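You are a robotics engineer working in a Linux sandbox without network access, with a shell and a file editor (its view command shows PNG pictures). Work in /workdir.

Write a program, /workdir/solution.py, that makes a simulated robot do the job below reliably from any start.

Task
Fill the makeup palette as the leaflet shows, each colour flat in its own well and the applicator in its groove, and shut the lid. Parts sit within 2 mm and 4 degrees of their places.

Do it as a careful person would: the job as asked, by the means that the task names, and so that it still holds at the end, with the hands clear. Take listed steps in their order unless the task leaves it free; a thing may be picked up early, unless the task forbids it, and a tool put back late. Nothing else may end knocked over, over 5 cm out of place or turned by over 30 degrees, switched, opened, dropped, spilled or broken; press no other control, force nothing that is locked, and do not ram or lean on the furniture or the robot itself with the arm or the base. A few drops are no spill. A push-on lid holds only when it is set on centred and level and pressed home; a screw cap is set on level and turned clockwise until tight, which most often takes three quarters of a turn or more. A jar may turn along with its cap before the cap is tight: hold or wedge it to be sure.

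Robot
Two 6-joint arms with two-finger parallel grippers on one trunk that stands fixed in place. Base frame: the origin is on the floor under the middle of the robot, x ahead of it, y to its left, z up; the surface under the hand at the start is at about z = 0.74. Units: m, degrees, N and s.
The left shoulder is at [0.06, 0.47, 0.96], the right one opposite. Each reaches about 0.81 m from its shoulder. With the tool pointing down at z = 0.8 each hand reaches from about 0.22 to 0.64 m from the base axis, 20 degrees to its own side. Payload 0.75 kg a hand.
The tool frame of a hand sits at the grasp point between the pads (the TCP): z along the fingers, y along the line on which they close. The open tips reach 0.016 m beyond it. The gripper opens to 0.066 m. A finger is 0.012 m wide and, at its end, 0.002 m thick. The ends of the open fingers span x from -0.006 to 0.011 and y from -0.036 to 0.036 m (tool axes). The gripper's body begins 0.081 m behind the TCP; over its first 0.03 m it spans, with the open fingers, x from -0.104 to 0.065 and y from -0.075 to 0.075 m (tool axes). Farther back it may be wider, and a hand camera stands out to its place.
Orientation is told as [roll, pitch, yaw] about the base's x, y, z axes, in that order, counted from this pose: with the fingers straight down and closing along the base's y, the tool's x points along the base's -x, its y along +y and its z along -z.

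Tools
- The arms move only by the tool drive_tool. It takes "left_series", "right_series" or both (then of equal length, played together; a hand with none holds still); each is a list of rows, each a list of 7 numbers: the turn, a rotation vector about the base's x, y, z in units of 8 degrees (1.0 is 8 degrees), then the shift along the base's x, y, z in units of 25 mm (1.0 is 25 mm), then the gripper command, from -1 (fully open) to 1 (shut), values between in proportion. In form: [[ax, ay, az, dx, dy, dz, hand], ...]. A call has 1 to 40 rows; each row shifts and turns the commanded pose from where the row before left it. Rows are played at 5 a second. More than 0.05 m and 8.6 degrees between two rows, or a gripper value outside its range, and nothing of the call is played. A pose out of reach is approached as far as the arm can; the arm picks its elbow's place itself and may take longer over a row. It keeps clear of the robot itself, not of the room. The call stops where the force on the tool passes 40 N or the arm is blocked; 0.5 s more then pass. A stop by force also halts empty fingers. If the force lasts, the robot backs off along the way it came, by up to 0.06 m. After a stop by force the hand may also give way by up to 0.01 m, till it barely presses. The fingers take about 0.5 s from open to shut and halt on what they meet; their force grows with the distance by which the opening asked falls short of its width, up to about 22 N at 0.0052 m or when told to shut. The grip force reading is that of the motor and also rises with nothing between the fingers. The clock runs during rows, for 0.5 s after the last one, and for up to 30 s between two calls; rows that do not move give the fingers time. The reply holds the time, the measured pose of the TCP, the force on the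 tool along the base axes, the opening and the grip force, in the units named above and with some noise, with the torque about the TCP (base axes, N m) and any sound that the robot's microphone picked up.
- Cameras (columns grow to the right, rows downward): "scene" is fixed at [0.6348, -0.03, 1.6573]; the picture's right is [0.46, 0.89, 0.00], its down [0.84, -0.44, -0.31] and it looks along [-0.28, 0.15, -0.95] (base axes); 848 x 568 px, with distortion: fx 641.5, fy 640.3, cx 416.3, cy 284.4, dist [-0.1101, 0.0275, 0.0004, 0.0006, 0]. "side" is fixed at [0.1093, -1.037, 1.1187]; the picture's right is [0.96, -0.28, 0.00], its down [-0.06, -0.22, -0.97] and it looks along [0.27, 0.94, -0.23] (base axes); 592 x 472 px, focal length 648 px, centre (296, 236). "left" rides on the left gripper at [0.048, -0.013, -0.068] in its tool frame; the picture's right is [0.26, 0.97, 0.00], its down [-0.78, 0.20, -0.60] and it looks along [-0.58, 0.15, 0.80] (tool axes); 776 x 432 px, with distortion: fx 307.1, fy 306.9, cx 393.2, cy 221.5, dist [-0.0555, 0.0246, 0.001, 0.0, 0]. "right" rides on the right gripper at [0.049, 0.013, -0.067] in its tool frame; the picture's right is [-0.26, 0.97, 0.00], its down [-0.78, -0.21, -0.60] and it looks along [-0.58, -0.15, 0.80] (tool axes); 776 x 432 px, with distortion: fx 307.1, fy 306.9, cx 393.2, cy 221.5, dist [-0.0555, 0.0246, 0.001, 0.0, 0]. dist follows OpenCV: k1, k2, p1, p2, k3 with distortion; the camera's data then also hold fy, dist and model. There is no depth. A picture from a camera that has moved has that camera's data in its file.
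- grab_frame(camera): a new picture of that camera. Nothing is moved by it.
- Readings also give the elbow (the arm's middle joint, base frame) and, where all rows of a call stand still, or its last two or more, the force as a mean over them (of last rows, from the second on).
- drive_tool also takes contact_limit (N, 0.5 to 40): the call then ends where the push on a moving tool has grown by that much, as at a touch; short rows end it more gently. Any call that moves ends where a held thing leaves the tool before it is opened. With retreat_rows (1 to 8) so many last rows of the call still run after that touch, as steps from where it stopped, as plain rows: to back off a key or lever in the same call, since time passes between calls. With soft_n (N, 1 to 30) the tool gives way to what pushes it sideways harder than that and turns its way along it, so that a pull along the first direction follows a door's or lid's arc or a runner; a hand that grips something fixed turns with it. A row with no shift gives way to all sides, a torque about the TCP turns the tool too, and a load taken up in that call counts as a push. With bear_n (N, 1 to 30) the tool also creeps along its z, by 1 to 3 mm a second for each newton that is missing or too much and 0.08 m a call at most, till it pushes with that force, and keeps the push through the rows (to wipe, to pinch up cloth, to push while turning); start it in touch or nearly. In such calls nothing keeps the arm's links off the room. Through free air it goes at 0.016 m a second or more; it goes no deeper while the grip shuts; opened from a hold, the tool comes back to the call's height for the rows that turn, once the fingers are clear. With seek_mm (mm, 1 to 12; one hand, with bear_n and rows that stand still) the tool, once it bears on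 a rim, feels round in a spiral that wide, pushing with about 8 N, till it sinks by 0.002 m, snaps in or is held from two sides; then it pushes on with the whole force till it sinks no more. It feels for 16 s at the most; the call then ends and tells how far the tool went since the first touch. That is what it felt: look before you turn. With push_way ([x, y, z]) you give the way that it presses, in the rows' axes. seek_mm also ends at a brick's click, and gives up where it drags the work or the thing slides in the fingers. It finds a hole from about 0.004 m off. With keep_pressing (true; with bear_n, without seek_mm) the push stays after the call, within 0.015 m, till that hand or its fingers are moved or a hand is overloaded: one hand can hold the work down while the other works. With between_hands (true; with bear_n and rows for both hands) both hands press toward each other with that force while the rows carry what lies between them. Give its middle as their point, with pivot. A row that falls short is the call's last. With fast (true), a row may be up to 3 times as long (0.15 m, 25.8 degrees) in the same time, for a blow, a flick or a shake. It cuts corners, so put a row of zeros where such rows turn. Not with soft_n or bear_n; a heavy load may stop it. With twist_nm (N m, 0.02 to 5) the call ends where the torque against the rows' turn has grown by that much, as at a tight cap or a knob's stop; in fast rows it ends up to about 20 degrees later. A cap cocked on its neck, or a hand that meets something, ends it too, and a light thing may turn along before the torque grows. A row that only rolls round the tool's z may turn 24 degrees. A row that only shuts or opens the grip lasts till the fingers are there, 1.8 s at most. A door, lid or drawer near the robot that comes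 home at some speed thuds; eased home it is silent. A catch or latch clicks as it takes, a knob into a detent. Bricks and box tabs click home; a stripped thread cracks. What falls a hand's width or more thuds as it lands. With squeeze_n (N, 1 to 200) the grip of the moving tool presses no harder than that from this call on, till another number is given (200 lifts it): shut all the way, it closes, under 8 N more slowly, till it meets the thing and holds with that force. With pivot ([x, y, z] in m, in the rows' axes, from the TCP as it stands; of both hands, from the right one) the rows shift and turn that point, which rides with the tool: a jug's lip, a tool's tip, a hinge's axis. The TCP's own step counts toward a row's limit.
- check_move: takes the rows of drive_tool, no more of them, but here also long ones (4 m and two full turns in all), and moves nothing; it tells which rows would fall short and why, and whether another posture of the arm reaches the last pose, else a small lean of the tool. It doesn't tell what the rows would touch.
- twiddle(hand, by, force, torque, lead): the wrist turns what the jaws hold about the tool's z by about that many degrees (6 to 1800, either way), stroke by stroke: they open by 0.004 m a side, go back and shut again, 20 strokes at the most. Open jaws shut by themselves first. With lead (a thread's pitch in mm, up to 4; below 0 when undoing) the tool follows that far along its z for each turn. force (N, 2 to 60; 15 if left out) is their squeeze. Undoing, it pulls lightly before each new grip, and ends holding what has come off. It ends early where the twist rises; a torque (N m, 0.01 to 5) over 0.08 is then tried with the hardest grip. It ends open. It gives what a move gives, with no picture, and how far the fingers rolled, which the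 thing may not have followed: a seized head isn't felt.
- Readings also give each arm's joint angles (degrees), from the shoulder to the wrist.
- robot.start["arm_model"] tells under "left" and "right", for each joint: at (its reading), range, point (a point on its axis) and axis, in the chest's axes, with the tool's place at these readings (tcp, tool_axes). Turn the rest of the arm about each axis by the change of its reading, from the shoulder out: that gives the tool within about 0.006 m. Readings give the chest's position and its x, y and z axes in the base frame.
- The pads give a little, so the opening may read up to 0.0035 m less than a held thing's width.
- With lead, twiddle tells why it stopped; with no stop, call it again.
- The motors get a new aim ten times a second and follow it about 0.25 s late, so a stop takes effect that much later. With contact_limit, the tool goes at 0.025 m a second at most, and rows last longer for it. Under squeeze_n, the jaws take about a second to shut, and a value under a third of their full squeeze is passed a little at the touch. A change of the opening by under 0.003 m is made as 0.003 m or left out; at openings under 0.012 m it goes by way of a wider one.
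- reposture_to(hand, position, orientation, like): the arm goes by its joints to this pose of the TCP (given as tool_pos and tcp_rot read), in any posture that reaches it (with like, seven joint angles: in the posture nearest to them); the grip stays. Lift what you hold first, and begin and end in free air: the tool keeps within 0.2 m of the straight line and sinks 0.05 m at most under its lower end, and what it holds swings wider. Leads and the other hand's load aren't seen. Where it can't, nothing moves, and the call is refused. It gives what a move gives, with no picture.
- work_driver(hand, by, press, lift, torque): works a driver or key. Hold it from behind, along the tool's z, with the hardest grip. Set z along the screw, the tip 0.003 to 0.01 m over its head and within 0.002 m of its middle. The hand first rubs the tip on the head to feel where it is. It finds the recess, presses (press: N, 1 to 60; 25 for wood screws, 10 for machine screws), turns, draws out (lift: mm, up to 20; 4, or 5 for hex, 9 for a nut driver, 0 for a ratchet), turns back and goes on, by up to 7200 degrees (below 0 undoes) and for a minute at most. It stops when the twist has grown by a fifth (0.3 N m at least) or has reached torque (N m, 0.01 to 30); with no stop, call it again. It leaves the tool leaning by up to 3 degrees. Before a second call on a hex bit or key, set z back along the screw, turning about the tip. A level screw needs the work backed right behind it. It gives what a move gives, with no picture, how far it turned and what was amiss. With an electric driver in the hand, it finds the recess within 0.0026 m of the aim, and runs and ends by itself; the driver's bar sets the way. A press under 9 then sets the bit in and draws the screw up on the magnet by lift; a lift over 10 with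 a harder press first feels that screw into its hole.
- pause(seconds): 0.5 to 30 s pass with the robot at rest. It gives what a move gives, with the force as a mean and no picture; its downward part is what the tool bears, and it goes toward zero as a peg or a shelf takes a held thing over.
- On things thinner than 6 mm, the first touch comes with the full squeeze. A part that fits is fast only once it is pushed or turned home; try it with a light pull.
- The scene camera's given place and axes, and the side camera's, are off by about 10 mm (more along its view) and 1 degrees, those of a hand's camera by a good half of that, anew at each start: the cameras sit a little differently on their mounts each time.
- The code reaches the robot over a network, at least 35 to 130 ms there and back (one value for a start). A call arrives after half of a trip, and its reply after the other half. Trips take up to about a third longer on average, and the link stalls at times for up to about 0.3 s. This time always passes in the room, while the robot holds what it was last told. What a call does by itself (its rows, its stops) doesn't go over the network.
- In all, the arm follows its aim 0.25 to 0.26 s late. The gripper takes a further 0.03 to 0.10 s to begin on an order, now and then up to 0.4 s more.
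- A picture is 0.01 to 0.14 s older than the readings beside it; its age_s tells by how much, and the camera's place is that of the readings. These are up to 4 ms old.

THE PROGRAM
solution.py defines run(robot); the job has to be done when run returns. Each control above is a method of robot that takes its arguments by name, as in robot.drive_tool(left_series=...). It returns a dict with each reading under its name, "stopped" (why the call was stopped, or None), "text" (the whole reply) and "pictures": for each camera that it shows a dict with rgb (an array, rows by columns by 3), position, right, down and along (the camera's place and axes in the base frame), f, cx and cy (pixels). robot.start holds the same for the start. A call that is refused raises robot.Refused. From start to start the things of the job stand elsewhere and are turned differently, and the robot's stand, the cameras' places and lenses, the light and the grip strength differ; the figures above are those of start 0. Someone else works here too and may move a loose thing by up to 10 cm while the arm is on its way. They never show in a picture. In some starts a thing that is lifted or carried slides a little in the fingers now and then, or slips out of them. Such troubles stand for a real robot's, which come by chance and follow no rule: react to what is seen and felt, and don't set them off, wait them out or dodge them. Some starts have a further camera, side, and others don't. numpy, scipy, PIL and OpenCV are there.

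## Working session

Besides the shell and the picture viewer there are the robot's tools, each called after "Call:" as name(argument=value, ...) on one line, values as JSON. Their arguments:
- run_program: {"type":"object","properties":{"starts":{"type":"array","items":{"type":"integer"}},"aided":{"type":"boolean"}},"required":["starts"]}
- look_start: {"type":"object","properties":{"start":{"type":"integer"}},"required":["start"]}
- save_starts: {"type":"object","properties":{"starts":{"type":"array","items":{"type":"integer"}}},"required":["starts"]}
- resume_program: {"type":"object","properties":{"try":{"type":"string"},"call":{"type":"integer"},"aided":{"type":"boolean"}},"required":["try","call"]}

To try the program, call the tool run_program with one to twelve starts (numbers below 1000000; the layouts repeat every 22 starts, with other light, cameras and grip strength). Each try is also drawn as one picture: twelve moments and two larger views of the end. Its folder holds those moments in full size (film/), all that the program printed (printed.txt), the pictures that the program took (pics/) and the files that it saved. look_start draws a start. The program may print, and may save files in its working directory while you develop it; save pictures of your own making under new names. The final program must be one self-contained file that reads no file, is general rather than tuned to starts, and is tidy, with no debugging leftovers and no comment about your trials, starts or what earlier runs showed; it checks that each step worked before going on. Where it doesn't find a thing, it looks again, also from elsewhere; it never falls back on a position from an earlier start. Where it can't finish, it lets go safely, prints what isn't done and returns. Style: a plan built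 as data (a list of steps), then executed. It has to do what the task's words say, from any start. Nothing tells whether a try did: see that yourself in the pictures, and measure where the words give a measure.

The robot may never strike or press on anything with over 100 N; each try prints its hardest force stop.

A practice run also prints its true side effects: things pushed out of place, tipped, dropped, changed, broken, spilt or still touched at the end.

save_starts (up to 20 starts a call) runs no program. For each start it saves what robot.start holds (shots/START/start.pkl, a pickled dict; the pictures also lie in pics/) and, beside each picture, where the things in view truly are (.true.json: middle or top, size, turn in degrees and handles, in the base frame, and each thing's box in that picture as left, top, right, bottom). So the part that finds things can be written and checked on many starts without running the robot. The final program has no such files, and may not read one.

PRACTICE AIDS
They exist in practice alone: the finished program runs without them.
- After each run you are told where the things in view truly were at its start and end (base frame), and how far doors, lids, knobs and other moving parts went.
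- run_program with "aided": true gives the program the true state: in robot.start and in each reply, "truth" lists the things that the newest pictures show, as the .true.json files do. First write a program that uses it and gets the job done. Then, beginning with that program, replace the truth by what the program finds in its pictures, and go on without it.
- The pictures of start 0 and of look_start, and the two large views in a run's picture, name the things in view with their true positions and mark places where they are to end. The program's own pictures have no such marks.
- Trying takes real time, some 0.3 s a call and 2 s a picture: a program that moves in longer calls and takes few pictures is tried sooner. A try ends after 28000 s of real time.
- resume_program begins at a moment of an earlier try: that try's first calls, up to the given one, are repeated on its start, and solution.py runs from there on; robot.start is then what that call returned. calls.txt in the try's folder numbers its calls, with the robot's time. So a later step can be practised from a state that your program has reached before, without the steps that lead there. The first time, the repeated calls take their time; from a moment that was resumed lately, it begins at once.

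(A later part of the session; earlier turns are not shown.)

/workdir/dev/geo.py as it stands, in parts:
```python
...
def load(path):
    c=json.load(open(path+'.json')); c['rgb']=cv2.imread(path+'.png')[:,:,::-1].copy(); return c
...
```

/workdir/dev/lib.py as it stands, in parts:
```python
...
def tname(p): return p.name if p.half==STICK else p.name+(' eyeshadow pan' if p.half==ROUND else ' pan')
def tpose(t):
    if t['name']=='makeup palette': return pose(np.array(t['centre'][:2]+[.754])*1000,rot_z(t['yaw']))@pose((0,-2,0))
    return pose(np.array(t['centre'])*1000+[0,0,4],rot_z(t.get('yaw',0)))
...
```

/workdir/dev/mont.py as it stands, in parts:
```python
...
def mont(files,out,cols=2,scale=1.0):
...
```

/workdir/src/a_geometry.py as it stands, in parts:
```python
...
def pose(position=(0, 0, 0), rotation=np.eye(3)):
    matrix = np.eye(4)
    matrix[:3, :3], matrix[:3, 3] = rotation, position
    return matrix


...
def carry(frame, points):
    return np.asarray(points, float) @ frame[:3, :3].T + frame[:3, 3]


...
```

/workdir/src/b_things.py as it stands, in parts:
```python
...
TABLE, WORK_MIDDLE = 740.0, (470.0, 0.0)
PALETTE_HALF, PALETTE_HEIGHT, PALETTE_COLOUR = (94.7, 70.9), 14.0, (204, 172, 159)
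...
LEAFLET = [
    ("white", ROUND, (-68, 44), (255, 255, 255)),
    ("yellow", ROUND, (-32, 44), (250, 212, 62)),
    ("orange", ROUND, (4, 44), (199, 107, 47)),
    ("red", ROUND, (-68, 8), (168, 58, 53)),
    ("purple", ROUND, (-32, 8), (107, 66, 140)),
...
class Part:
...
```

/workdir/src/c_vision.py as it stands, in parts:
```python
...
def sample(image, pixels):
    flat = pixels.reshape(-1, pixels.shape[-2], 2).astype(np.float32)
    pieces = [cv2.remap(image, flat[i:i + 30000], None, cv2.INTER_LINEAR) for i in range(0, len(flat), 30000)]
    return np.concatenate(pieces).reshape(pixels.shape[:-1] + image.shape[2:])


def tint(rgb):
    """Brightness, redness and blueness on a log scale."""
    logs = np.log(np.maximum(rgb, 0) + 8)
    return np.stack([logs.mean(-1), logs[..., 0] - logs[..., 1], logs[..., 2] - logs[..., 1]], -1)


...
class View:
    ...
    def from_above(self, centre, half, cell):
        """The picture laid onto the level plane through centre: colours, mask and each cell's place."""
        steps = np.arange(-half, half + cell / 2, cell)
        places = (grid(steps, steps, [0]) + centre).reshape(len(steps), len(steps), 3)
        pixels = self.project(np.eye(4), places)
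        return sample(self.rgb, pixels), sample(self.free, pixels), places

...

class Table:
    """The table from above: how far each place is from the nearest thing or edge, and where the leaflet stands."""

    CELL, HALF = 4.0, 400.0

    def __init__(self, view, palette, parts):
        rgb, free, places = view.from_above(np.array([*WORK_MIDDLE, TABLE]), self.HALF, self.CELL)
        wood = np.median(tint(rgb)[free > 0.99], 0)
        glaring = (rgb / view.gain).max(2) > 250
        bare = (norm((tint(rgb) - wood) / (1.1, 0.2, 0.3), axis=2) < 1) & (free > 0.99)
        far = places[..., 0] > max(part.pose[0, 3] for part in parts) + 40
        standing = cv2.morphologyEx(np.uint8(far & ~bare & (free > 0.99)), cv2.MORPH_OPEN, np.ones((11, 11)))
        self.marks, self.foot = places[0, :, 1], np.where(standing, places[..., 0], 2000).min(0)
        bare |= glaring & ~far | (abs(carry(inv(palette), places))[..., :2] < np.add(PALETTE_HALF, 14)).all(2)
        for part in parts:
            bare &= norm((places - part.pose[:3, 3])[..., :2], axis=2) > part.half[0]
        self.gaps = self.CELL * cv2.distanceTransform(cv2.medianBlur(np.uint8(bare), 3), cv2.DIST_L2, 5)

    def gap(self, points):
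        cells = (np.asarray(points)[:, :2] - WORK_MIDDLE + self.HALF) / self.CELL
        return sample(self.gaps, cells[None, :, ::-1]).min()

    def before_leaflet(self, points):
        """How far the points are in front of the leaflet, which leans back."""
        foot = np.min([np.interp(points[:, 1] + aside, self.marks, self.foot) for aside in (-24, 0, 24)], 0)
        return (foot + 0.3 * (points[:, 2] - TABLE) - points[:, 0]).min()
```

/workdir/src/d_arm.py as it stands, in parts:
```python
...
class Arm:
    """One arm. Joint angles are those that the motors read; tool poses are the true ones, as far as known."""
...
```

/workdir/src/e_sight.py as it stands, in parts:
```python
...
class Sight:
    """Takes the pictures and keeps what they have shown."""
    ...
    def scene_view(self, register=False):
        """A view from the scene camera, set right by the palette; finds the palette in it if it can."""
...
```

```bash
cd /workdir; cat src/f_routes.py src/g_job.py; cat dev/hook.py dev/e9.py dev/e10.py
```

```text
# ---------------------------------------------------------------- grasps and routes

GRIP_DEPTH = 3.5
TRAVEL_LEVEL = RAIL_LEVEL + 20

Stance = namedtuple("Stance", "arm camera_on_top tilt heading")
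Grasp = namedtuple("Grasp", "strain take give")


def grip_point(stance):
    """The place near the fingertips' lowest corner that takes hold, in the tool frame."""
    return TIP + (-4.3 if stance.camera_on_top else 4.3, 0, 0)


def hand_pose(stance, place):
    """The tool pose whose fingers lean by the tilt toward the heading, close level and have their grip at place."""
    rotation = rot_z(stance.heading) @ rot_y(-stance.tilt) @ POINTING_DOWN @ rot_z(180 * stance.camera_on_top)
    return pose(place - rotation @ grip_point(stance), rotation)


def box_points(*ranges):
    points = grid(*(np.linspace(low, high, int((high - low) / 16) + 2) for low, high in ranges))
    return points[np.isclose(points[..., None], ranges).any((1, 2))]


HAND_POINTS = np.vstack([box_points((-28, 28), (-75, 75), (-100, -76)), box_points((-35, 35), (-35, 35), (-240, -100)),
                         box_points((-112, -55), (-23, 23), (-150, -103)), box_points((44, 66), (-26, 26), (-88, -66)),
                         box_points((-33, 33), (-55, 55), (-76, -45))])
FINGER_POINTS = np.vstack([grid((-1.5, 9), (-25, 0, 25), [15.5]), grid((-11, 14), (-35, 0, 35), [-12])])


class Room:
    """What the hands must keep clear of: the things on the table, the open lid and the leaflet behind them."""

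    def __init__(self):
        self.lid, self.back = None, np.inf

    def clearance(self, tool):
        hand, fingers = carry(tool, HAND_POINTS), carry(tool, FINGER_POINTS)
        points = np.vstack([hand, fingers])
        gaps = [hand[:, 2].min() - RAIL_LEVEL + 10, (self.back + 0.3 * (points[:, 2] - TABLE) - points[:, 0]).min()]
        if self.lid is not None:
            beyond = abs(carry(inv(self.lid), points) + (0, LID_LENGTH / 2, 0)) - (PALETTE_HALF[0], LID_LENGTH / 2, 4)
            gaps.append(norm(np.maximum(beyond, 0), axis=1).min())
        return min(gaps)

    def strain(self, stance, place, heights=(0, 30)):
        """How awkward it is to stand so at these heights over the place; infinite where it can't be done."""
        total = ((stance.tilt + (-28 if stance.camera_on_top else 28)) / 22) ** 2
        for height in heights:
            tool = hand_pose(stance, place + np.array([0, 0, height]))
            joints = stance.arm.joints_for(tool)
            margins = np.minimum(joints - JOINT_LOW, JOINT_HIGH - joints)
            gap = self.clearance(tool) if margins.min() > 1.5 else 0
            if gap < 6:
                return np.inf
            total += (np.square(np.maximum(15 - margins, 0) / 12).sum() + (max(28 - gap, 0) / 10) ** 2) / len(heights)
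        return total

    def route(self, arm, goal, level=TRAVEL_LEVEL):
        """Joint angles along a clear way to the goal, kept as low as it can be."""
        ends = arm.tool, goal
        needed = min(18, *(self.clearance(end) - 3 for end in ends))
        detours = sorted(grid((0, 40, 110, 180), (0, 50, 110, 180), (0, 1)), key=lambda detour: detour @ (1.5, 1, 1))
        for rise, retreat, homeward in detours:
            vias = []
            for end in ends:
                back = (arm.shoulder - end[:3, 3] if homeward else -end[:3, 2]) * (1, 1, 0)
                lift = max(level + rise - carry(end, TIP)[2], 0)
                vias.append(pose(retreat * unit(back) + (0, 0, lift)) @ end)
            corners = [ends[0], *vias, goal]
            path = [joints for start, end in zip(corners, corners[1:]) for joints in arm.line(start, end)]
            if arm.can_follow(path) and all(self.clearance(arm.tool_at(joints)) >= needed for joints in path):
                return path
        raise Mishap(f"the {arm.name} arm has no clear way")


def lid_frame(palette, angle):
    """The frame at the lid's hinged edge: the lid runs along -y and its outer face looks along z."""
    return palette @ pose((0, HINGE_Y, 0), turned((-angle, 0, 0))) @ pose((0, 0, LID_RISE))


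def best_grasp(room, arms, part, source, target):
    """The least awkward stances for taking the part at the source pose and setting it down at the target pose."""
    turn = yaw_of(target) - yaw_of(source)
    headings = {ROUND: np.arange(0, 360, 10), OBLONG: np.arange(0, 360, 90), STICK: np.arange(0, 360, 180)}[part.half]
    best, choice = np.inf, (None, None)
    for arm, camera_on_top, tilt in product(arms, (True, False), (10, 18, 26, 34, 40)):
        costs, joints, stances = [], [], []
        for frame, start in ((source, yaw_of(source)), (target, yaw_of(source) + turn)):
            stances.append([Stance(arm, camera_on_top, tilt, start + heading) for heading in headings])
            costs.append(np.array([room.strain(stance, frame[:3, 3]) for stance in stances[-1]]))
            joints.append(np.array([arm.joints_for(hand_pose(stance, frame[:3, 3])) for stance in stances[-1]]))
        swing = abs(joints[0][:, None] - joints[1]).max(2) / 90
        total = (costs[0] + abs(joints[0] - arm.joints).max(1) / 400)[:, None] + 1.5 * costs[1] + swing ** 2
        if part.half != ROUND:
            total[(headings[:, None] - headings) % 180 != 0] = np.inf
        i, j = np.unravel_index(total.argmin(), total.shape)
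        if total[i, j] < best:
            best, choice = total[i, j], (stances[0][i], stances[1][j])
    return Grasp(best, *choice)


# ---------------------------------------------------------------- the job

UP = np.array([0, 0, 1.0])


def width_across(part, frame, heading):
    return 2 * part.half[int(abs(wrap(heading - yaw_of(frame), 180)) < 45)]


class Job:
    def __init__(self, robot):
        self.arms = [Arm(robot, "left"), Arm(robot, "right")]
        self.parts = [Part(*row) for row in LEAFLET]
        self.sight, self.room = Sight(robot, self.arms, self.parts), Room()
        self.parked = set()

    # ---- moving about

    def travel(self, arm, goal):
        """Takes a hand to the goal by a clear way, with the other one out of the way."""
        for other in self.arms:
            if other is not arm:
                self.park(other)
        self.move(arm, goal)

    def move(self, arm, goal):
        if self.sight.palette is not None:
            self.room.lid = lid_frame(self.sight.palette, LID_OPEN)
        self.parked.discard(arm)
        arm.follow(self.room.route(arm, goal))

    def park(self, arm):
        if arm not in self.parked:
            self.move(arm, hand_pose(Stance(arm, False, 0, 0), np.array([230, arm.shoulder[1], 980])))
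            self.parked.add(arm)

    def easiest_stance(self, arms, place, tilts=(18, 26, 34)):
        stances = [Stance(*choice) for choice in product(arms, (True, False), tilts, range(0, 360, 15))]
        costs = [self.room.strain(stance, place, [0]) for stance in stances]
        costs = [cost + abs(s.arm.joints_for(hand_pose(s, place)) - s.arm.joints).max() / 300 for cost, s in zip(costs, stances)]
        if min(costs) == np.inf:
            raise Mishap("no hand reaches there")
        return stances[np.argmin(costs)]

    def hover(self, arms, place, **options):
        stance = self.easiest_stance(arms, place, **options)
        self.travel(stance.arm, hand_pose(stance, place))
        return stance.arm

    # ---- looking

    def survey(self, register=False):
        for arm in self.arms:
            self.park(arm)
        view, found = self.sight.scene_view(register)
        if not found:
            raise Mishap("the palette is not in sight")
        for part in self.parts:
            if part.seated is None:
                part.pose = find_part(view, part, np.array([*WORK_MIDDLE, RAIL_LEVEL]), 400)
                dbg(part.name, None if part.pose is None else part.pose[:3, 3], level=2)
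        self.room.lid = lid_frame(self.sight.palette, LID_OPEN)
        self.room.back = max(part.pose[0, 3] for part in self.parts[:9] if part.pose is not None) + 45

    def calibrate(self, arm):
        """Learns where the camera sits from the fingers, and the joints' errors from looks at the palette."""
        self.hover([arm], self.sight.palette[:3, 3] + (-50, -60 * arm.side, 110), tilts=[26])
        shots = []
        for width in (24, 45, FULL_OPENING):
            arm.open_to(width)
            shots.append(self.sight.shoot(arm))
        mount = fit_mount(shots)
        if mount is None:
            raise Mishap(f"the {arm.name} fingers don't show clearly")
        arm.mount = mount
        self.sight.see_palette(shots[-1])
        for offset, tilt in (((-30, -70 * arm.side, 50), 12), ((-30, -20 * arm.side, 40), 38)):
            self.hover([arm], self.sight.palette[:3, 3] + offset, tilts=[tilt])
            self.sight.see_palette(self.sight.shoot(arm))

    # ---- the parts

    def fill(self, part):
        if part.pose is None:
            self.survey()
        grasp = self.approach(part)
        held = self.take(part, grasp.take)
        self.insert(part, grasp.give, held)

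    def approach(self, part):
        """Brings a hand over the part and returns the grasp that suits where it is seen from there."""
        for _ in range(3):
            planned = part.pose
            grasp = best_grasp(self.room, self.arms, part, planned, self.sight.palette @ part.seat)
            if grasp.take is None:
                raise Mishap(f"no hand can bring the {part.name} to its place")
            dbg('grasp', part.name, grasp.take.arm.name, grasp.take[1:], grasp.give[1:], round(grasp.strain, 1))
            arm = grasp.take.arm
            self.travel(arm, hand_pose(grasp.take, planned[:3, 3] + 30 * UP))
            arm.open_to(width_across(part, planned, grasp.take.heading) + 16)
            self.sight.see_part(self.sight.shoot(arm), part, True)
            turn = 0 if part.half == ROUND else wrap(yaw_of(part.pose) - yaw_of(planned), 180)
            if apart(part.pose, planned) < 12 and abs(turn) < 10:
                return grasp._replace(take=grasp.take._replace(heading=grasp.take.heading + turn))
        raise Mishap(f"the {part.name} doesn't stay in one place")

    def take(self, part, stance):
        """Picks the part up and returns its pose in the tool frame."""
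        arm, point, before = stance.arm, grip_point(stance), part.pose
        arm.go_straight(hand_pose(stance, part.pose[:3, 3] + 7 * UP), 8)
        self.sight.see_part(self.sight.shoot(arm), part, False)
        if apart(part.pose, before) > 8:
            raise Mishap(f"the {part.name} has moved")
        width = width_across(part, part.pose, stance.heading)
        arm.open_to(width + 9)
        high = arm.sink(point, part.pose[:3, 3] - GRIP_DEPTH * UP, 1.3, GRIP_DEPTH - 1)
        before = carry(arm.tool, point)
        arm.open_to(0)
        dbg('grip', round(high, 1), 'jiggle', carry(arm.tool, point) - before, 'width', arm.width)
        if not width - 4.5 < arm.width < width + 1.5:
            raise Mishap(f"the fingers missed the {part.name}")
        quarter = 0 if part.half == ROUND else 90 * round(wrap(yaw_of(part.pose) - stance.heading) / 90)
        held = inv(arm.tool) @ pose(part.pose[:3, 3], rot_z(stance.heading + quarter))
        held[1, 3], part.pose = 0, None
        arm.go_straight(pose(22 * UP) @ arm.tool, 8)
        return held

    def poised(self, part, stance, held, seat, height):
        """The tool pose, as near to the stance as can be, that holds the part at this height over the seat."""
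        wanted = yaw_of(hand_pose(stance, UP) @ held)
        yaw = wanted if part.half == ROUND else wanted + wrap(yaw_of(seat) - wanted, 180)
        return pose(seat[:3, 3] + height * UP, rot_z(yaw)) @ inv(held)

    def insert(self, part, stance, held):
        arm = stance.arm
        for height, go in ((WELL_DEPTH + 20, partial(self.travel, arm)), (WELL_DEPTH + 6, partial(arm.go_straight, stride=6))):
            go(self.poised(part, stance, held, self.sight.palette @ part.seat, height))
            shot = self.sight.shoot(arm)
            held = self.sight.see_held(shot, part, held)
            self.sight.see_palette(shot, [carry(held, part.hull(1))])
        base = carry(held, -PART_HEIGHT * UP)
        free = carry(arm.tool, grip_point(stance))[2] - carry(arm.tool, base)[2]
        depth = min(free, WELL_DEPTH) - 0.5
        high = arm.sink(base, carry(self.sight.palette @ part.well, -depth * UP), 0.8, depth + 0.8, depth - 1.2)
        dbg('at release: free', round(free, 1), 'bottom', round(high - depth, 1))
        dbg('truth', part)
        before = carry(arm.tool, base)
        arm.open_to(arm.width + 7)
        dbg('jiggle', carry(arm.tool, base) - before)
        arm.go_straight(pose(30 * UP) @ arm.tool, 6)
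        arm.open_to(50)
        views = [self.sight.palette_view(self.sight.shoot(arm), part)]
        self.move(arm, pose(-45 * rot_z(stance.heading)[0] * (1, -1, 0) + 10 * UP) @ arm.tool)
        views.append(self.sight.palette_view(self.sight.shoot(arm), part))
        part.seated = lie_of(part, views)
        dbg('truth', part)


import pickle as _pickle, time as _time, traceback as _tb
_LOG=[]
def dbg(*a,level=1):
    if a[0]=='truth':
        p=a[1]; n=p.name if p.half==STICK else p.name+(' eyeshadow pan' if p.half==ROUND else ' pan'); T=ROBOT.truth
        if n not in T or 'makeup palette' not in T: return
        w=T['makeup palette']; W=pose(np.array(w['centre'][:2]+[.754])*1000,rot_z(w['yaw']))@pose((0,-2,0))
        a=('TRUTH',n,carry(inv(W@p.well),np.array(T[n]['centre'])*1000+[0,0,4]),'tilt',T[n].get('tilt'),'yaw',T[n].get('yaw',0)-w['yaw'],'palette',w['centre'],w['yaw'])
    line=f'[{len(ROBOT.log)-1}] '+' '.join(str(x) for x in a); _LOG.append(('  ' if level>1 else '')+line)
    if level<=1: print(line)
class _Logged:
    def __init__(s,r):
        s._r=r; s.start=r.start; s.Refused=r.Refused; s.log=[('start',{},r.start)]; s.truth={}
        s._note(r.start)
    def _note(s,rep):
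        for t in rep.get('truth',[]) or []: s.truth[t['name']]=t
    def __getattr__(s,n):
        f=getattr(s._r,n)
        def g(**k):
            rep=f(**k); s._note(rep)
            d={a:b for a,b in rep.items() if a!='text' or rep.get('stopped') or 'heard' in b or 'sound' in b or 'short' in b or 'microphone' in b}
            if d.get('pictures'): d['pictures']={c:{a:b for a,b in p.items() if a!='rgb'} for c,p in d['pictures'].items()}
            s.log.append((n,k,d))
            if 'text' in d and n!='grab_frame': dbg('TEXT',[l for l in d['text'].split('\n') if not l.startswith(('left_','right_','chest','time_s','truth'))])
            return rep
        return g
_run=run
def run(robot):
    global ROBOT
    ROBOT=r=_Logged(robot); np.set_printoptions(suppress=True,precision=2,linewidth=200,legacy='1.25')
    try: _run(r)
    except Exception: dbg(_tb.format_exc())
    finally:
        r.log[0]=('start',{},{**robot.start,'pictures':{c:{a:b for a,b in p.items() if a!='rgb'} for c,p in robot.start['pictures'].items()}})
        _pickle.dump(r.log,open('log.pkl','wb')); open('debug.txt','w').write('\n'.join(_LOG)); print('calls',len(r.log),'cpu',round(_time.process_time(),1))


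def run(robot):
    job=Job(robot); job.survey()
    for a in job.arms[::-1]: job.calibrate(a)
    job.survey(True)
    for p in job.parts:
        for k in range(2):
            try:
                job.fill(p); break
            except Mishap as e:
                dbg('MISHAP',e); dbg('truth',p)
                for a in job.arms:
                    if a not in job.parked: a.open_to(45)
                if p.pose is None: break


def lidnow(): 
    t=ROBOT.truth; return t['palette lid'].get('now'), t['makeup palette']['centre'], t['makeup palette']['yaw']
def run(robot):
    job=Job(robot); job.survey()
    arm=job.arms[1]; job.calibrate(arm)
    # body map
    for tilt,heading in ((34,0),(34,40),(18,0),(34,-30)):
      for y in (80,0,-80,-160,-260):
        st=Stance(arm,True,tilt,heading); first=arm.forward(arm.joints_for(hand_pose(st,np.array([440,y,765.]))))
        turn=turn_of(first[:3,:3]@arm.command[:3,:3].T); shift=first[:3,3]-arm.command[:3,3]
        rows=[[*(turn/8),*(shift/25),-1]]+[[0,0,0,-.4,0,0,-1]]*22
        try: t=robot.check_move(right_series=rows)['text']
        except robot.Refused as e: t=str(e)
        dbg('MAP',tilt,heading,y,t[:330].replace('\n',' | '))
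    P=job.sight.palette; job.room.back=np.inf
    def spot(angle,u,r,off): return carry(lid_frame(P,angle),(u,-r,off))
    best=None
    for top,tilt,heading,u in product((True,False),(10,18,26,34,40),range(0,360,15),(-60,-30,0,30,60)):
        st=Stance(arm,top,tilt,heading); z=hand_pose(st,UP)[:3,2]; n=lid_frame(P,113)[:3,2]
        c=(n@z/.35)**2+(u/100)**2+3*(u<30)
        job.room.lid=None
        for ang in (118,90,60,30,0): c+=job.room.strain(st,spot(ang,u,128,8),[0])/3
        if best is None or c<best[0]: best=(c,st,u,n@z)
    c,st,u,nz=best; dbg('lid stance',c,st[1:],u,nz)
    z=hand_pose(st,UP)[:3,2]; n=lid_frame(P,113)[:3,2]
    behind=spot(113,u,146,0)+16*unit(n-(n@z)*z)+22*z
    arm.open_to(0)
    job.travel(arm,hand_pose(st,behind-55*z)); job.sight.shoot(arm)
    arm.go_straight(hand_pose(st,behind),10); job.sight.shoot(arm); dbg('behind',lidnow())
    angs=np.arange(112,-1,-4)
    for chunk in np.array_split(angs,7):
        arm.follow([arm.joints_for(hand_pose(st,spot(a,u,128,3))) for a in chunk]); dbg('arc',chunk[-1],lidnow(),carry(inv(P),carry(arm.tool,grip_point(st))))
        robot.pause(seconds=1.0); dbg('   then',lidnow())
        job.sight.shoot(arm)
    for k in range(6):
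        arm.play([[0,0,0,0,0,-.16,1]]+arm.rest(3)); dbg('press',k,lidnow(),carry(inv(P),carry(arm.tool,grip_point(st))),arm.reading['text'][-200:].replace('\n','|') if k==0 else '')
    arm.command=None
    arm.go_straight(pose(40*UP)@arm.tool); dbg('up',lidnow()); arm.open_to(66); job.sight.shoot(arm)
    job.hover([arm],carry(P,(0,-110,40)),tilts=[34]); job.sight.shoot(arm)
    job.park(arm); robot.grab_frame(camera='scene'); dbg(ROBOT.truth['palette lid'])
```

```bash
cd /workdir; cat dev/lib.py dev/replay.py dev/ov.py dev/tr.py dev/w1.py dev/w2.py; ls shots/0 shots/0/pics; ls runs/012_start0 | head; python3 -c "
import json;print(json.dumps(json.load(open('shots/0/pics/000_scene.true.json')))[:3000])"
```

```text
import sys,pickle,json,glob,time,os
sys.path.append('/workdir/dev'); from mont import mont
for f in sorted(glob.glob('/workdir/src/*.py')): exec(compile(open(f).read(),f,'exec'))
np.set_printoptions(suppress=True,precision=2,linewidth=180)
def toolpose(rep,h): return pose(np.array(rep[h+'_tool_pos'])*1000,Rotation.from_euler('xyz',rep[h+'_tcp_rot'],degrees=True).as_matrix()@np.diag([-1.,1,-1]))
def data(starts=(0,12,21)):
    for s in starts:
        L=pickle.load(open(f'/workdir/runs/007_start{s}/log.pkl','rb'))
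        for i,e in enumerate(L):
            if e.get('pictures'):
                j=i
                while 'left_tool_pos' not in L[j]: j-=1
                c=list(e['pictures'])[0]
                yield s,i,c,e['tag'],e['pictures'][c],L[j],{t['name']:t for t in e['truth']}
def tname(p): return p.name if p.half==STICK else p.name+(' eyeshadow pan' if p.half==ROUND else ' pan')
def tpose(t):
    if t['name']=='makeup palette': return pose(np.array(t['centre'][:2]+[.754])*1000,rot_z(t['yaw']))@pose((0,-2,0))
    return pose(np.array(t['centre'])*1000+[0,0,4],rot_z(t.get('yaw',0)))
def canvas(v,gamma=1): return (255*np.clip(v.rgb[:,:,::-1]/255,0,1)**gamma*(.6+.4*v.free[...,None])).astype(np.uint8).copy()
def dots(im,uv,c=(0,255,0),r=16):
    for a in uv:
        if abs(a).max()<3000: cv2.circle(im,tuple(np.round(a*16).astype(int)),r,c,-1,cv2.LINE_AA,4)
def dbg(*a,level=1):
    if level<=VERBOSE: print(*a)
VERBOSE=0
"""replay(run, upto): re-runs a try's own solution.py against its logged replies; returns its globals (JOB) when call `upto` has been answered."""
import pickle,glob,os,re,numpy as np
from PIL import Image
class Stop(BaseException): pass
class Fake:
    class Refused(Exception): pass
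    def __init__(s,run,upto):
        s.L=pickle.load(open(run+'/log.pkl','rb')); s.i=0; s.upto=upto; s.run=run
        s.files=[f for f in sorted(glob.glob(run+'/pics/*.png'),key=lambda f:int(os.path.basename(f).split('_')[0])) if not os.path.basename(f).startswith('000_')]
        s.grabs=[i for i,e in enumerate(s.L) if e[0]=='grab_frame']
        s.start=s.L[0][2]
        for c,p in s.start['pictures'].items(): p['rgb']=np.array(Image.open(f'{run}/pics/000_{c}.png').convert('RGB'))
    def picture(s,i):
        p=dict(list(s.L[i][2]['pictures'].values())[0]); p['rgb']=np.array(Image.open(s.files[s.grabs.index(i)]).convert('RGB')); return p
    def __getattr__(s,n):
        def g(**k):
            if s.i>=s.upto or s.i+1>=len(s.L): raise Stop
            s.i+=1; m,_,d=s.L[s.i]; assert m==n,(s.i,m,n)
            d=dict(d); d.setdefault('text','')
            if n=='grab_frame': d['pictures']={k['camera']:s.picture(s.i)}
            return d
        return g
def replay(run,upto=10**9,verbose=0):
    src=open(run+'/solution.py').read(); src=src[:src.index('import pickle as _pickle')]
    G={'__name__':'sol'}; exec(compile(src,'sol','exec'),G)
    G['dbg']=lambda *a,level=1: print(f'[{R.i}]',*a) if level<=verbose else None
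    init=G['Job'].__init__
    def keep(self,r): init(self,r); G['JOB']=self
    G['Job'].__init__=keep
    R=Fake(run,upto); G['R']=R
    try: G['run'](R)
    except Stop: pass
    except Exception as e: print('raised',repr(e))
    return G
"""overlay(run, call): state just before the picture of `call` was used, with the present src for the vision."""
import sys; sys.path.append('/workdir/dev'); from replay import *
import cv2
from lib import *
import lib
def state(run,call):
    G=replay('/workdir/runs/'+run,call-1); R=G['R']; J=G['JOB']; cam=R.L[call][1]['camera']; pic=R.picture(call)
    truth={t['name']:t for t in R.L[call][2].get('truth',[])}
    if cam=='scene': return J,pic,truth
    arm=J.arms[cam=='right']
    return J,Shot(arm,pic,arm.inverse(stated_pose(pic)@inv(arm.stated_mount)),arm.width),truth
def draw(v,items,z=2,gamma=.8):
    im=cv2.resize(canvas(v,gamma),None,fx=z,fy=z,interpolation=cv2.INTER_CUBIC)
    for frame,model in items:
        m=model(v.eye(frame)); hits,n,st,ins=v.find_edges(frame,m,3); px=v.project(frame,m.points); miss=((px-hits)*n).sum(1)
        for p,s,i,e in zip(px,st,ins,miss):
            if i: cv2.circle(im,tuple(np.round((p*z+(z-1)/2)*16).astype(int)),24,(0,255,0) if s>0 and abs(e)<1.2 else (0,0,255) if s>0 else (255,0,0),-1,cv2.LINE_AA,4)
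    return im
import pickle,sys
run,a,b,hand=sys.argv[1],int(sys.argv[2]),int(sys.argv[3]),sys.argv[4]; names=sys.argv[5:]
L=pickle.load(open(f'/workdir/runs/{run}/log.pkl','rb'))
for i in range(a,min(b+1,len(L))):
    n,k,d=L[i]; T=d.get('truth',[])
    out=[[t.get(x) for x in ('centre','yaw','tilt','now') if x in t] for nm in names for t in T if t['name'].startswith(nm)]
    print(i,n[:5],len(k.get(hand+'_series',[])),d.get(hand+'_tool_pos'),d.get(hand+'_tcp_rot'),d.get(hand+'_width'),*out)
exec(open('/workdir/dev/lib.py').read())
for s in map(int,sys.argv[1:]) if sys.argv[1:] else range(22):
    f=f'shots/{s}/start.pkl'; S=pickle.load(open(f,'rb')); tr={}
    for g in glob.glob(f'shots/{s}/pics/*.true.json'): tr.update({t['name']:t for t in json.load(open(g))['things']})
    class Rb: start=S
    arms=[Arm(Rb,h) for h in ('left','right')]; parts=[Part(*r) for r in LEAFLET]; W=tpose(tr['makeup palette'])
    room=Room(); room.lid=lid_frame(W,LID_OPEN); room.back=max(tpose(tr[tname(p)])[0,3] for p in parts[:9] if tname(p) in tr)+45
    if s==15: room.back=700
    out=[]; t0=time.time()
    for p in parts:
        if tname(p) not in tr: out.append('?'); continue
        src=tpose(tr[tname(p)]); c,g=best_grasp(room,arms,p,src,W@p.seat)
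        if g is None: out.append('NONE'); continue
        a=g[0].arm; A=hand_pose(g[0],src[:3,3]); B=hand_pose(g[1],(W@p.seat)[:3,3]+[0,0,15])
        class Fake(Arm): joints=a.joints_for(A)
        a.__class__=Fake
        try: path=room.route(a,B); r='%d'%(max(carry(a.tool_at(q),TIP)[2] for q in path)-TRAVEL_LEVEL+.5)
        except Mishap: r='X'
        a.__class__=Arm
        out.append('%s%s%d:%d>%d(%.0f,%s)'%(a.name[0],'T' if g[0].camera_on_top else 'u',g[0].tilt,wrap(g[0].heading),wrap(g[1].heading),c,r))
    print(s,round(yaw_of(W)),' '.join(out),round(time.time()-t0,1))
exec(open('/workdir/dev/lib.py').read())
for s in map(int,sys.argv[1:]) if sys.argv[1:] else range(22):
    f=f'shots/{s}/start.pkl'; S=pickle.load(open(f,'rb')); tr={}
    for g in glob.glob(f'shots/{s}/pics/*.true.json'): tr.update({t['name']:t for t in json.load(open(g))['things']})
    class Rb: start=S
    arms=[Arm(Rb,h) for h in ('left','right')]; parts=[Part(*r) for r in LEAFLET]; W=tpose(tr['makeup palette'])
    room=Room(); room.lid=lid_frame(W,LID_OPEN); room.back=max(tpose(tr[tname(p)])[0,3] for p in parts[:9] if tname(p) in tr)+45
    if s==15: room.back=700
    o=[[],[],[]]
    for p in parts:
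        if tname(p) not in tr: continue
        hs={ROUND: np.arange(0, 360, 10), OBLONG: np.arange(0, 360, 90), STICK: np.arange(0, 360, 180)}[p.half]
        for k,T in enumerate((tpose(tr[tname(p)]),W@p.seat)):
            o[k].append('%3.0f'%min(room.strain(Stance(a,top,t,yaw_of(T)+h),T[:3,3]) for a,top,t,h in product(arms,(True,False),(10,18,26,34,40),hs)))
        o[2].append('%3.0f'%best_grasp(room,arms,p,tpose(tr[tname(p)]),W@p.seat)[0])
    print('%2d'%s,W[:2,3].round(),'%4d'%yaw_of(W),'|',''.join(o[0]),'|',''.join(o[1]),'|',''.join(o[2]))
shots/0:
pics
start.pkl

shots/0/pics:
000_left.json
000_left.png
000_left.true.json
000_right.json
000_right.png
000_right.true.json
000_scene.json
000_scene.png
000_scene.true.json
000_side.json
000_side.png
000_side.true.json
calls.txt
debug.txt
film
film.png
log.pkl
pics
printed.txt
solution.py
{"time_s": 0.0, "things": [{"name": "makeup palette", "centre": [0.458, -0.007, 0.748], "size": [0.19, 0.146, 0.017], "yaw": -91.0, "tilt": 0, "foot_top_z": [0.74, 0.756], "box": [282, 296, 444, 441]}, {"name": "white eyeshadow pan", "centre": [0.465, 0.16, 0.76], "size": [0.026, 0.026, 0.008], "yaw": -90.0, "tilt": 0, "foot_top_z": [0.756, 0.764], "box": [459, 309, 478, 327]}, {"name": "yellow eyeshadow pan", "centre": [0.41, 0.16, 0.76], "size": [0.026, 0.026, 0.008], "yaw": -90.0, "tilt": 0, "foot_top_z": [0.756, 0.764], "box": [442, 276, 459, 295]}, {"name": "orange eyeshadow pan", "centre": [0.52, 0.215, 0.76], "size": [0.026, 0.026, 0.008], "yaw": -90.0, "tilt": 0, "foot_top_z": [0.756, 0.764], "box": [511, 325, 530, 343]}, {"name": "red eyeshadow pan", "centre": [0.41, 0.27, 0.76], "size": [0.026, 0.026, 0.008], "yaw": -90.0, "tilt": 0, "foot_top_z": [0.756, 0.764], "box": [506, 245, 524, 263]}, {"name": "purple eyeshadow pan",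 "centre": [0.52, 0.16, 0.76], "size": [0.026, 0.026, 0.008], "yaw": -90.0, "tilt": 0, "foot_top_z": [0.756, 0.764], "box": [478, 342, 497, 361]}, {"name": "blue eyeshadow pan", "centre": [0.465, 0.27, 0.76], "size": [0.026, 0.026, 0.008], "yaw": -90.0, "tilt": 0, "foot_top_z": [0.756, 0.764], "box": [525, 276, 543, 294]}, {"name": "green eyeshadow pan", "centre": [0.41, 0.215, 0.76], "size": [0.026, 0.026, 0.008], "yaw": -90.0, "tilt": 0, "foot_top_z": [0.756, 0.764], "box": [474, 261, 492, 278]}, {"name": "brown eyeshadow pan", "centre": [0.52, 0.27, 0.76], "size": [0.026, 0.026, 0.008], "yaw": -90.0, "tilt": 0, "foot_top_z": [0.756, 0.764], "box": [544, 307, 562, 325]}, {"name": "black eyeshadow pan", "centre": [0.465, 0.215, 0.76], "size": [0.026, 0.026, 0.008], "yaw": -90.0, "tilt": 0, "foot_top_z": [0.756, 0.764], "box": [493, 292, 511, 311]}, {"name": "highlighter pan", "centre": [0.465, -0.17, 0.76], "size": [0.044, 0.026, 0.008], "yaw": -87.0, "tilt": 0, "foot_top_z": [0.756, 0.764], "box": [240, 408, 277, 441]}, {"name": "blusher pan", "centre": [0.41, -0.17, 0.76], "size": [0.044, 0.026, 0.008], "yaw": -87.0, "tilt": 0, "foot_top_z": [0.756, 0.764], "box": [225, 374, 261, 405]}, {"name": "bronzer pan", "centre": [0.52, -0.17, 0.76], "size": [0.044, 0.026, 0.008], "yaw": -87.0, "tilt": 0, "foot_top_z": [0.756, 0.764], "box": [257, 445, 294, 477]}, {"name": "applicator", "centre": [0.465, -0.235, 0.76], "size": [0.1, 0.008, 0.008], "yaw": 0.0, "tilt": 0, "foot_top_z": [0.756, 0.763], "box": [200, 413, 233, 481]}, {"name": "palette lid", "centre": [0.563, -0.008, 0.82], "handles": [[0.59, -0.008, 0.887]], "moves": "turns", "axis": [0.01, 1.0, 0.0], "pivot": [0.528, -0.008, 0.754], "now": 112.8, "shut_open": [0.0, 115.0], "box": [323, 382, 475, 483]}, {"name": "blusher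 board", "centre": [0.465, -0.195, 0.748], "size": [0.13, 0.17, 0.016], "yaw": -90.0, "tilt": 0, "foot_top_z": [0.74, 0.756], "box": [180, 360, 313, 513]}]}
```

View /workdir/start0/pics/000_scene.png

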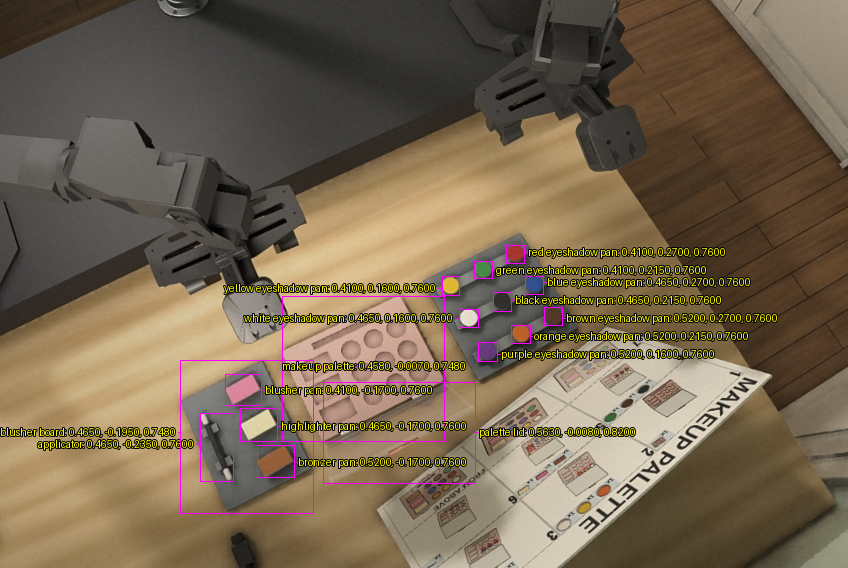

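```bash
cd /workdir; cat dev/mont.py; cat > /tmp/m.py <<'E'
exec(open('/workdir/dev/lib.py').read())
ims=[cv2.imread(f'shots/{s}/pics/000_scene.png') for s in (4,10,15,1,6,20)]
ims=[cv2.resize(i,(720,482)) for i in ims]
cv2.imwrite('tmp/m.png',np.vstack([np.hstack(ims[i:i+2]) for i in (0,2,4)]))
E
python3 /tmp/m.py; python3 dev/w2.py
```

```text
import sys,cv2,numpy as np
def mont(files,out,cols=2,scale=1.0):
    ims=[cv2.imread(f) if isinstance(f,str) else f for f in files]
    h=max(i.shape[0] for i in ims); w=max(i.shape[1] for i in ims)
    t=[]
    for f,i in zip(files,ims):
        c=np.zeros((h,w,3),np.uint8); c[:i.shape[0],:i.shape[1]]=i
        if isinstance(f,str): cv2.putText(c,f.split('/')[-1],(5,15),0,0.5,(0,255,255),1)
        t.append(c)
    while len(t)%cols: t.append(np.zeros((h,w,3),np.uint8))
    m=np.vstack([np.hstack(t[i:i+cols]) for i in range(0,len(t),cols)])
    if scale!=1: m=cv2.resize(m,None,fx=scale,fy=scale,interpolation=cv2.INTER_CUBIC if scale>1 else cv2.INTER_AREA)
    cv2.imwrite(out,m)
if __name__=='__main__':
    mont(sys.argv[3:],'tmp/m.png',int(sys.argv[1]),float(sys.argv[2]))
 0 [456.  -7.]  -91 |   0  0  0  0  0  0  0  0  0  0  0  0  0 |   0  0  0  0  0  0  0  0  0  0  0  0  0 |   1  1  1  0  0  0  0  0  0  1  0  1  4
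 1 [510. -95.]  -82 |   0  0  0  0  0  0  0  0  0  0  0  0  0 |   0  0  0  0  0  0  0  0  0  0  0  0  0 |   3  1inf  1  1inf  0  1  3  1  0  1  2
 2 [454.   9.]  -97 |   0  0  0  0  0  0  0  0  0  0  0  0  0 |   0  0  0  0  0  0  0  0  0  0  0  0  0 |   1  1  1  0  0  0  0  0  0  1  0  1  4
 3 [505. -55.]  -95 |   0  0  0  0  0  0  0  0  0  0  0  0  0 |   1  1  0  0  0  0  0  0  0  0  0  0  0 |   2  2inf  1  1  2  0  0  1  1  0  1  5
 4 [ 478. -125.] -171 |   0  0  0  0  0  0  0  0  0  0  0inf  1 |   3  1  0  1  0  0  0  0  0  0  0  0  0 |   6  2  4  2  1  3  1  3  1inf  2inf  2
 5 [485. -51.]  -95 |   0  0  0  0  0  0  0  0  0  0  0  0  0 |   0  1  0  0  0  0  0  0  0  0  0  0  0 |   1  2  4  0  0  1  0  0  1  1  0  1  5
 6 [463. -99.]  -97 |   0  0  0  0  0  0  0  0  0  0  0  0  0 |   0  0  0  0  0  0  0  0  0  0  0  0  0 |   1  1inf  1  1  2  0  0  1  1  0  1  3
 7 [501. -92.]  -97 |   0  0  0  0  0  0  0  0  0  0  0  0  0 |   1  0  0  0  0  0  0  0  0  0  0  0  0 |   2  1inf  1  2  6  0  1  2  1  0  1  5
 8 [503.  41.]  -97 |   0  0  0  0  0  0  0  0  0  0  0  0  0 |   0  0  0  0  0  0  0  0  0  1  0  0  0 |   1  1  1  0  0  0  0  0  0  2  0  1  5
 9 [490. -46.]  -87 |   0  0  0  0  0  0  0  0  0  0  0  0  0 |   0  1  0  0  0  0  0  0  0  0  0  0  0 |   1  2  4  0  0  1  0  0  1  1  0  1  4
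10 [453. -34.]  175 |   0  0  0  0  0  0  0  0  0  0  0inf  0 |   3  1  1  0  0  0  0  0  0  0  0  0  0 |   7  3  2  2  1  0  1  0  0inf  3inf  2
11 [509.  -5.]  -96 |   0  0  0  0  0  0  0  0  0  0  0  0  0 |   0  1  1  0  0  0  0  0  0  0  0  0  0 |   1  2  2  0  0  1  0  0  0  1  0  1  5
12 [461.  33.]  -89 |   0  0  0  0  0  0  0  0  0  0  0  0  0 |   0  0  0  0  0  0  0  0  0  0  0  0  0 |   1  1  1  0  0  0  0  0  0  1  0  1  4
13 [490. -38.]  -96 |   0  0  0  0  0  0  0  0  0  0  0  0  0 |   0  1  0  0  0  0  0  0  0  0  0  0  0 |   1  2  3  0  0  1  0  0  0  1  0  1  5
14 [511.  -9.]  -94 |   0  0  0  0  0  0  0  0  0  0  0  0  0 |   0  1  1  0  0  0  0  0  0  0  0  0  0 |   1  2  3  0  0  1  0  0  0  1  0  0  3
15 [538.   7.]   79 |   0  0  0  0  0  0  0  0  0  0  0  0  0 |   3  3  4  0  0  1  0  0  1inf  1  7inf | infinfinfinfinf 21inf 27  2infinfinfinf
16 [ 447. -112.]  -93 |   0  0  0  0  0  0  0  0  0  0  0  0  0 |   0  0  0  0  0  0  0  0  0  0  0  0  0 |   1  1inf  1  1  3  0  1  1  1  0  1  3
17 [ 437. -100.] -104 |   0  0  0  0  0  0  0  0  0  0  0  3  0 |   0  0  0  0  0  0  0  0  0  0  0  0  0 |   1  1  5  1  1  2  0  0  1  1  0  4  3
18 [ 444. -162.]  -88 |   0  0  0  0  0  0  0  0  0  0  0  0  0 |   0  0  0  0  0  0  0  0  0  0  0  0  0 |   1  1  4  1  2inf  1  2  1  1  0  1  2
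19 [497.  45.]  -85 |   0  0  0  0  0  0  0  0  0  0  0  0  0 |   0  0  0  0  0  0  0  0  0  1  0  0  0 |   1  1  1  0  0  0  0  0  0  2  1  1  5
20 [ 486. -111.]  -91 |   0  0  0  0  0  0  0  0  0  0  0  0  0 |   0  0  0  0  0  0  0  0  0  0  0  0  0 |   2  1inf  1  2inf  0  1  2  1  0  1  3
21 [441. -38.]  -94 |   0  0  0  0  0  0  0  0  0  0  0  0  0 |   0  0  0  0  0  0  0  0  0  0  0  0  0 |   1  1  2  0  0  0  0  0  0  1  0  1  4
```

View /workdir/tmp/m.png

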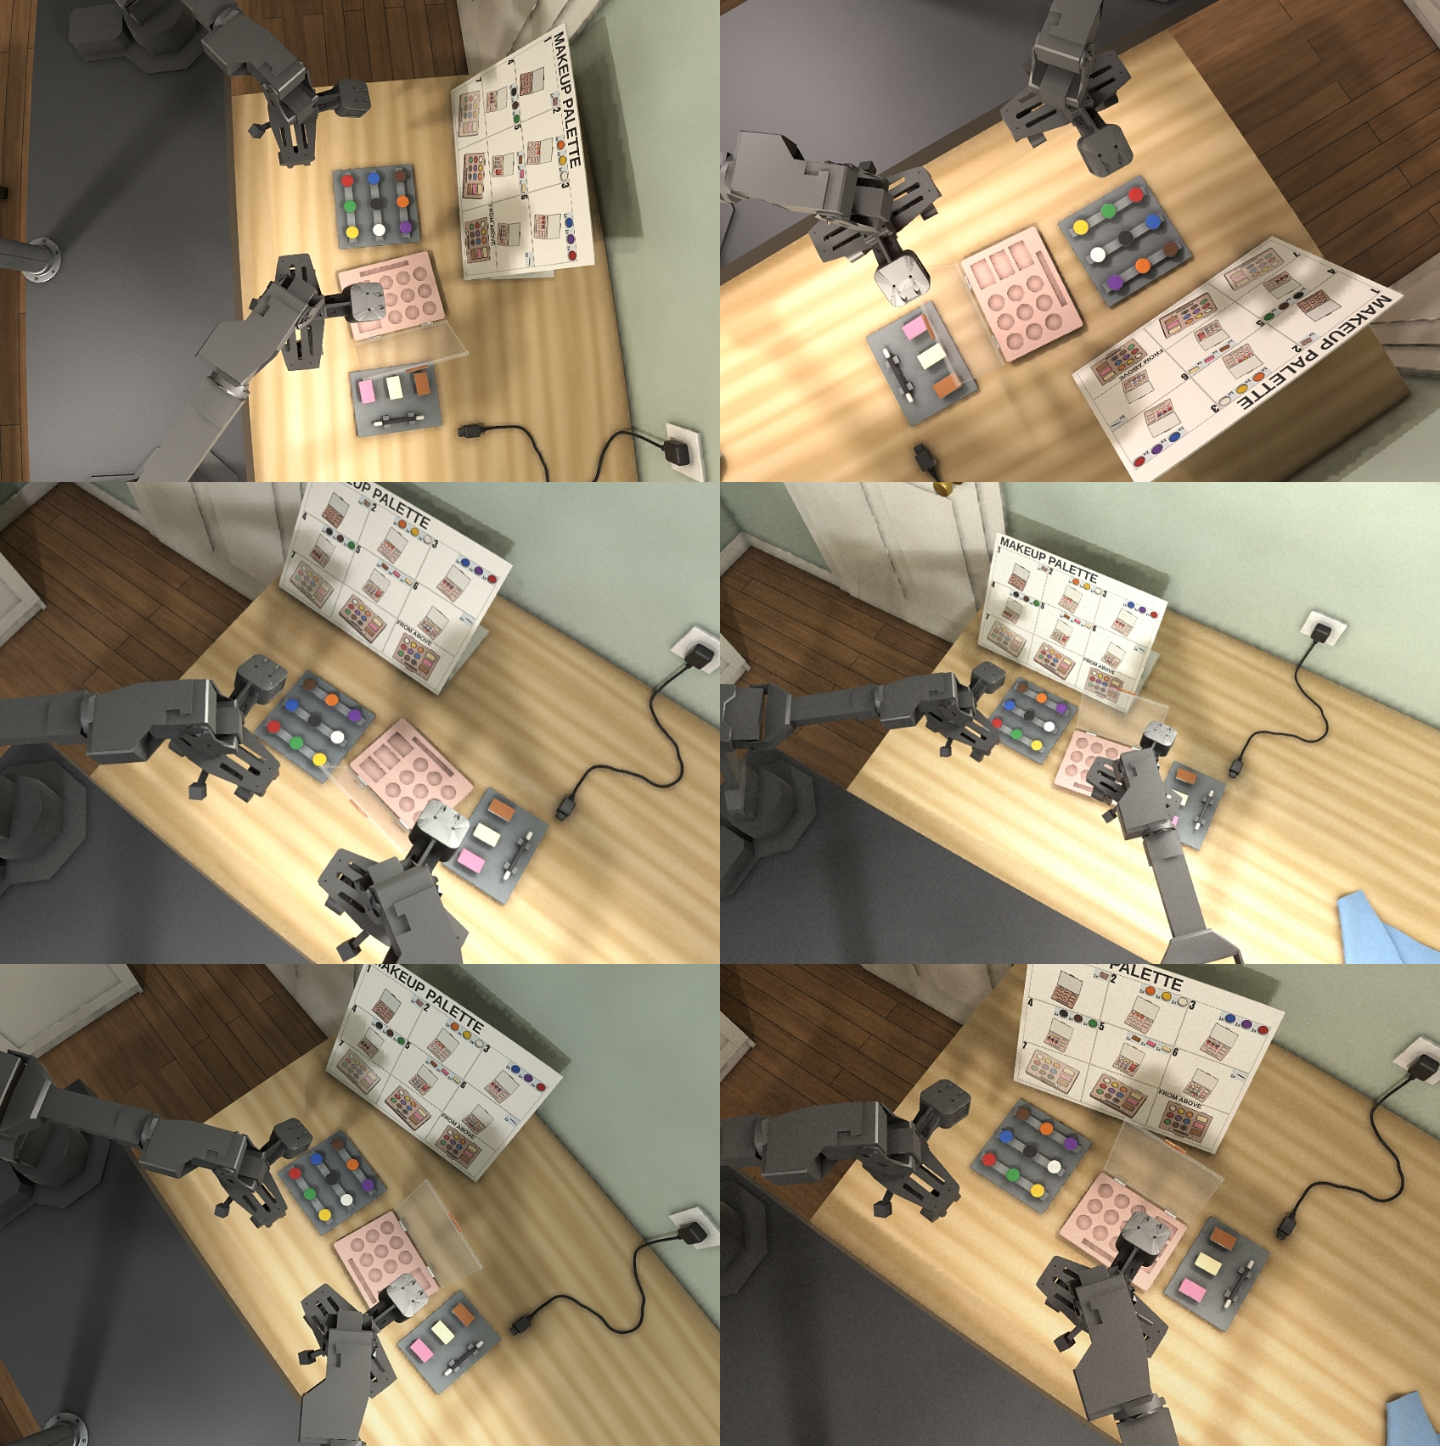

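```bash
cd /workdir; python3 - <<'E'
import re
s=open('src/c_vision.py').read()
i=s.index('class Table:')
s=s[:i]+'''class Table:
    """The table from above: how far each place is from the nearest thing or edge, and where the leaflet stands."""

    CELL, HALF = 4.0, 400.0

    def __init__(self, view, palette, places_of_parts):
        rgb, free, places = view.from_above(np.array([*WORK_MIDDLE, TABLE]), self.HALF, self.CELL)
        bright, red, blue = np.moveaxis(tint(rgb), -1, 0)
        shown, near = free > 0.99, norm(places - palette[:3, 3], axis=2) < 220
        yellow = red - blue > np.percentile((red - blue)[shown & near], 75) - 0.26
        wood = shown & yellow & (red < np.median(red[shown & near & yellow]) + 0.16)
        wood &= bright > np.median(bright[wood & near]) - 1.1
        far = places[..., 0] > max(place[0] for place in places_of_parts) + 30
        standing = cv2.morphologyEx(np.uint8(far & shown & ~yellow), cv2.MORPH_OPEN, np.ones((13, 13)))
        own = (abs(carry(inv(palette), places))[..., :2] < np.add(PALETTE_HALF, 14)).all(2)
        self.marks, self.foot = places[0, :, 1], np.where(standing & ~own, places[..., 0], 2000).min(0)
        bare = wood | own | shown & ~far & ((rgb / view.gain).max(2) > 235)
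        self.bare = cv2.medianBlur(np.uint8(bare), 3)
        self.gaps = self.CELL * cv2.distanceTransform(self.bare, cv2.DIST_L2, 5)

    def gap(self, points):
        cells = (np.asarray(points)[:, :2] - WORK_MIDDLE + self.HALF) / self.CELL
        return sample(self.gaps, cells[None, :, ::-1]).min()

    def before_leaflet(self, points):
        """How far the points are in front of the leaflet, which leans back."""
        foot = np.min([np.interp(points[:, 1] + aside, self.marks, self.foot) for aside in (-24, 0, 24)], 0)
        return (foot + 0.3 * (points[:, 2] - TABLE) - points[:, 0]).min()
'''
open('src/c_vision.py','w').write(s)
E
cat > dev/x1.py <<'E'
exec(open('/workdir/dev/lib.py').read())
def setup(s):
    S=pickle.load(open(f'shots/{s}/start.pkl','rb')); tr={}
    for g in glob.glob(f'shots/{s}/pics/*.true.json'): tr.update({t['name']:t for t in json.load(open(g))['things']})
    class Rb:
        start=S
        def grab_frame(camera): return S
    arms=[Arm(Rb,h) for h in ('left','right')]; parts=[Part(*r) for r in LEAFLET]; W=tpose(tr['makeup palette'])
    sight=Sight(Rb,arms,parts); view,found=sight.scene_view()
    if found: view.pose=W@inv(sight.palette)@view.pose
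    for p in parts:
        if tname(p) in tr: p.pose=tpose(tr[tname(p)])
    return arms,parts,W,view,found,tr
if __name__=='__main__':
  ims=[]
  for s in map(int,sys.argv[1:]):
    arms,parts,W,view,found,tr=setup(s)
    T=Table(view,W,[p.pose[:3,3] for p in parts if p.pose is not None])
    rgb,free,places=view.from_above(np.array([*WORK_MIDDLE,TABLE]),400,4.)
    im=np.clip(rgb[:,:,::-1],0,255).astype(np.uint8).copy(); im[T.bare==0]=im[T.bare==0]//2+np.uint8([100,0,0])
    for j,f in enumerate(T.foot):
        if f<1000: im[int((f-WORK_MIDDLE[0]+400)/4),j]=(0,0,255)
    im=cv2.resize(im[::-1,::-1],None,fx=1.5,fy=1.5,interpolation=cv2.INTER_NEAREST); cv2.putText(im,f'{s} {found}',(5,15),0,.5,(0,255,255)); ims.append(im)
  mont(ims,'tmp/m.png',6)
E
python3 dev/x1.py $(seq 0 23)
```

```text
(no output)
```

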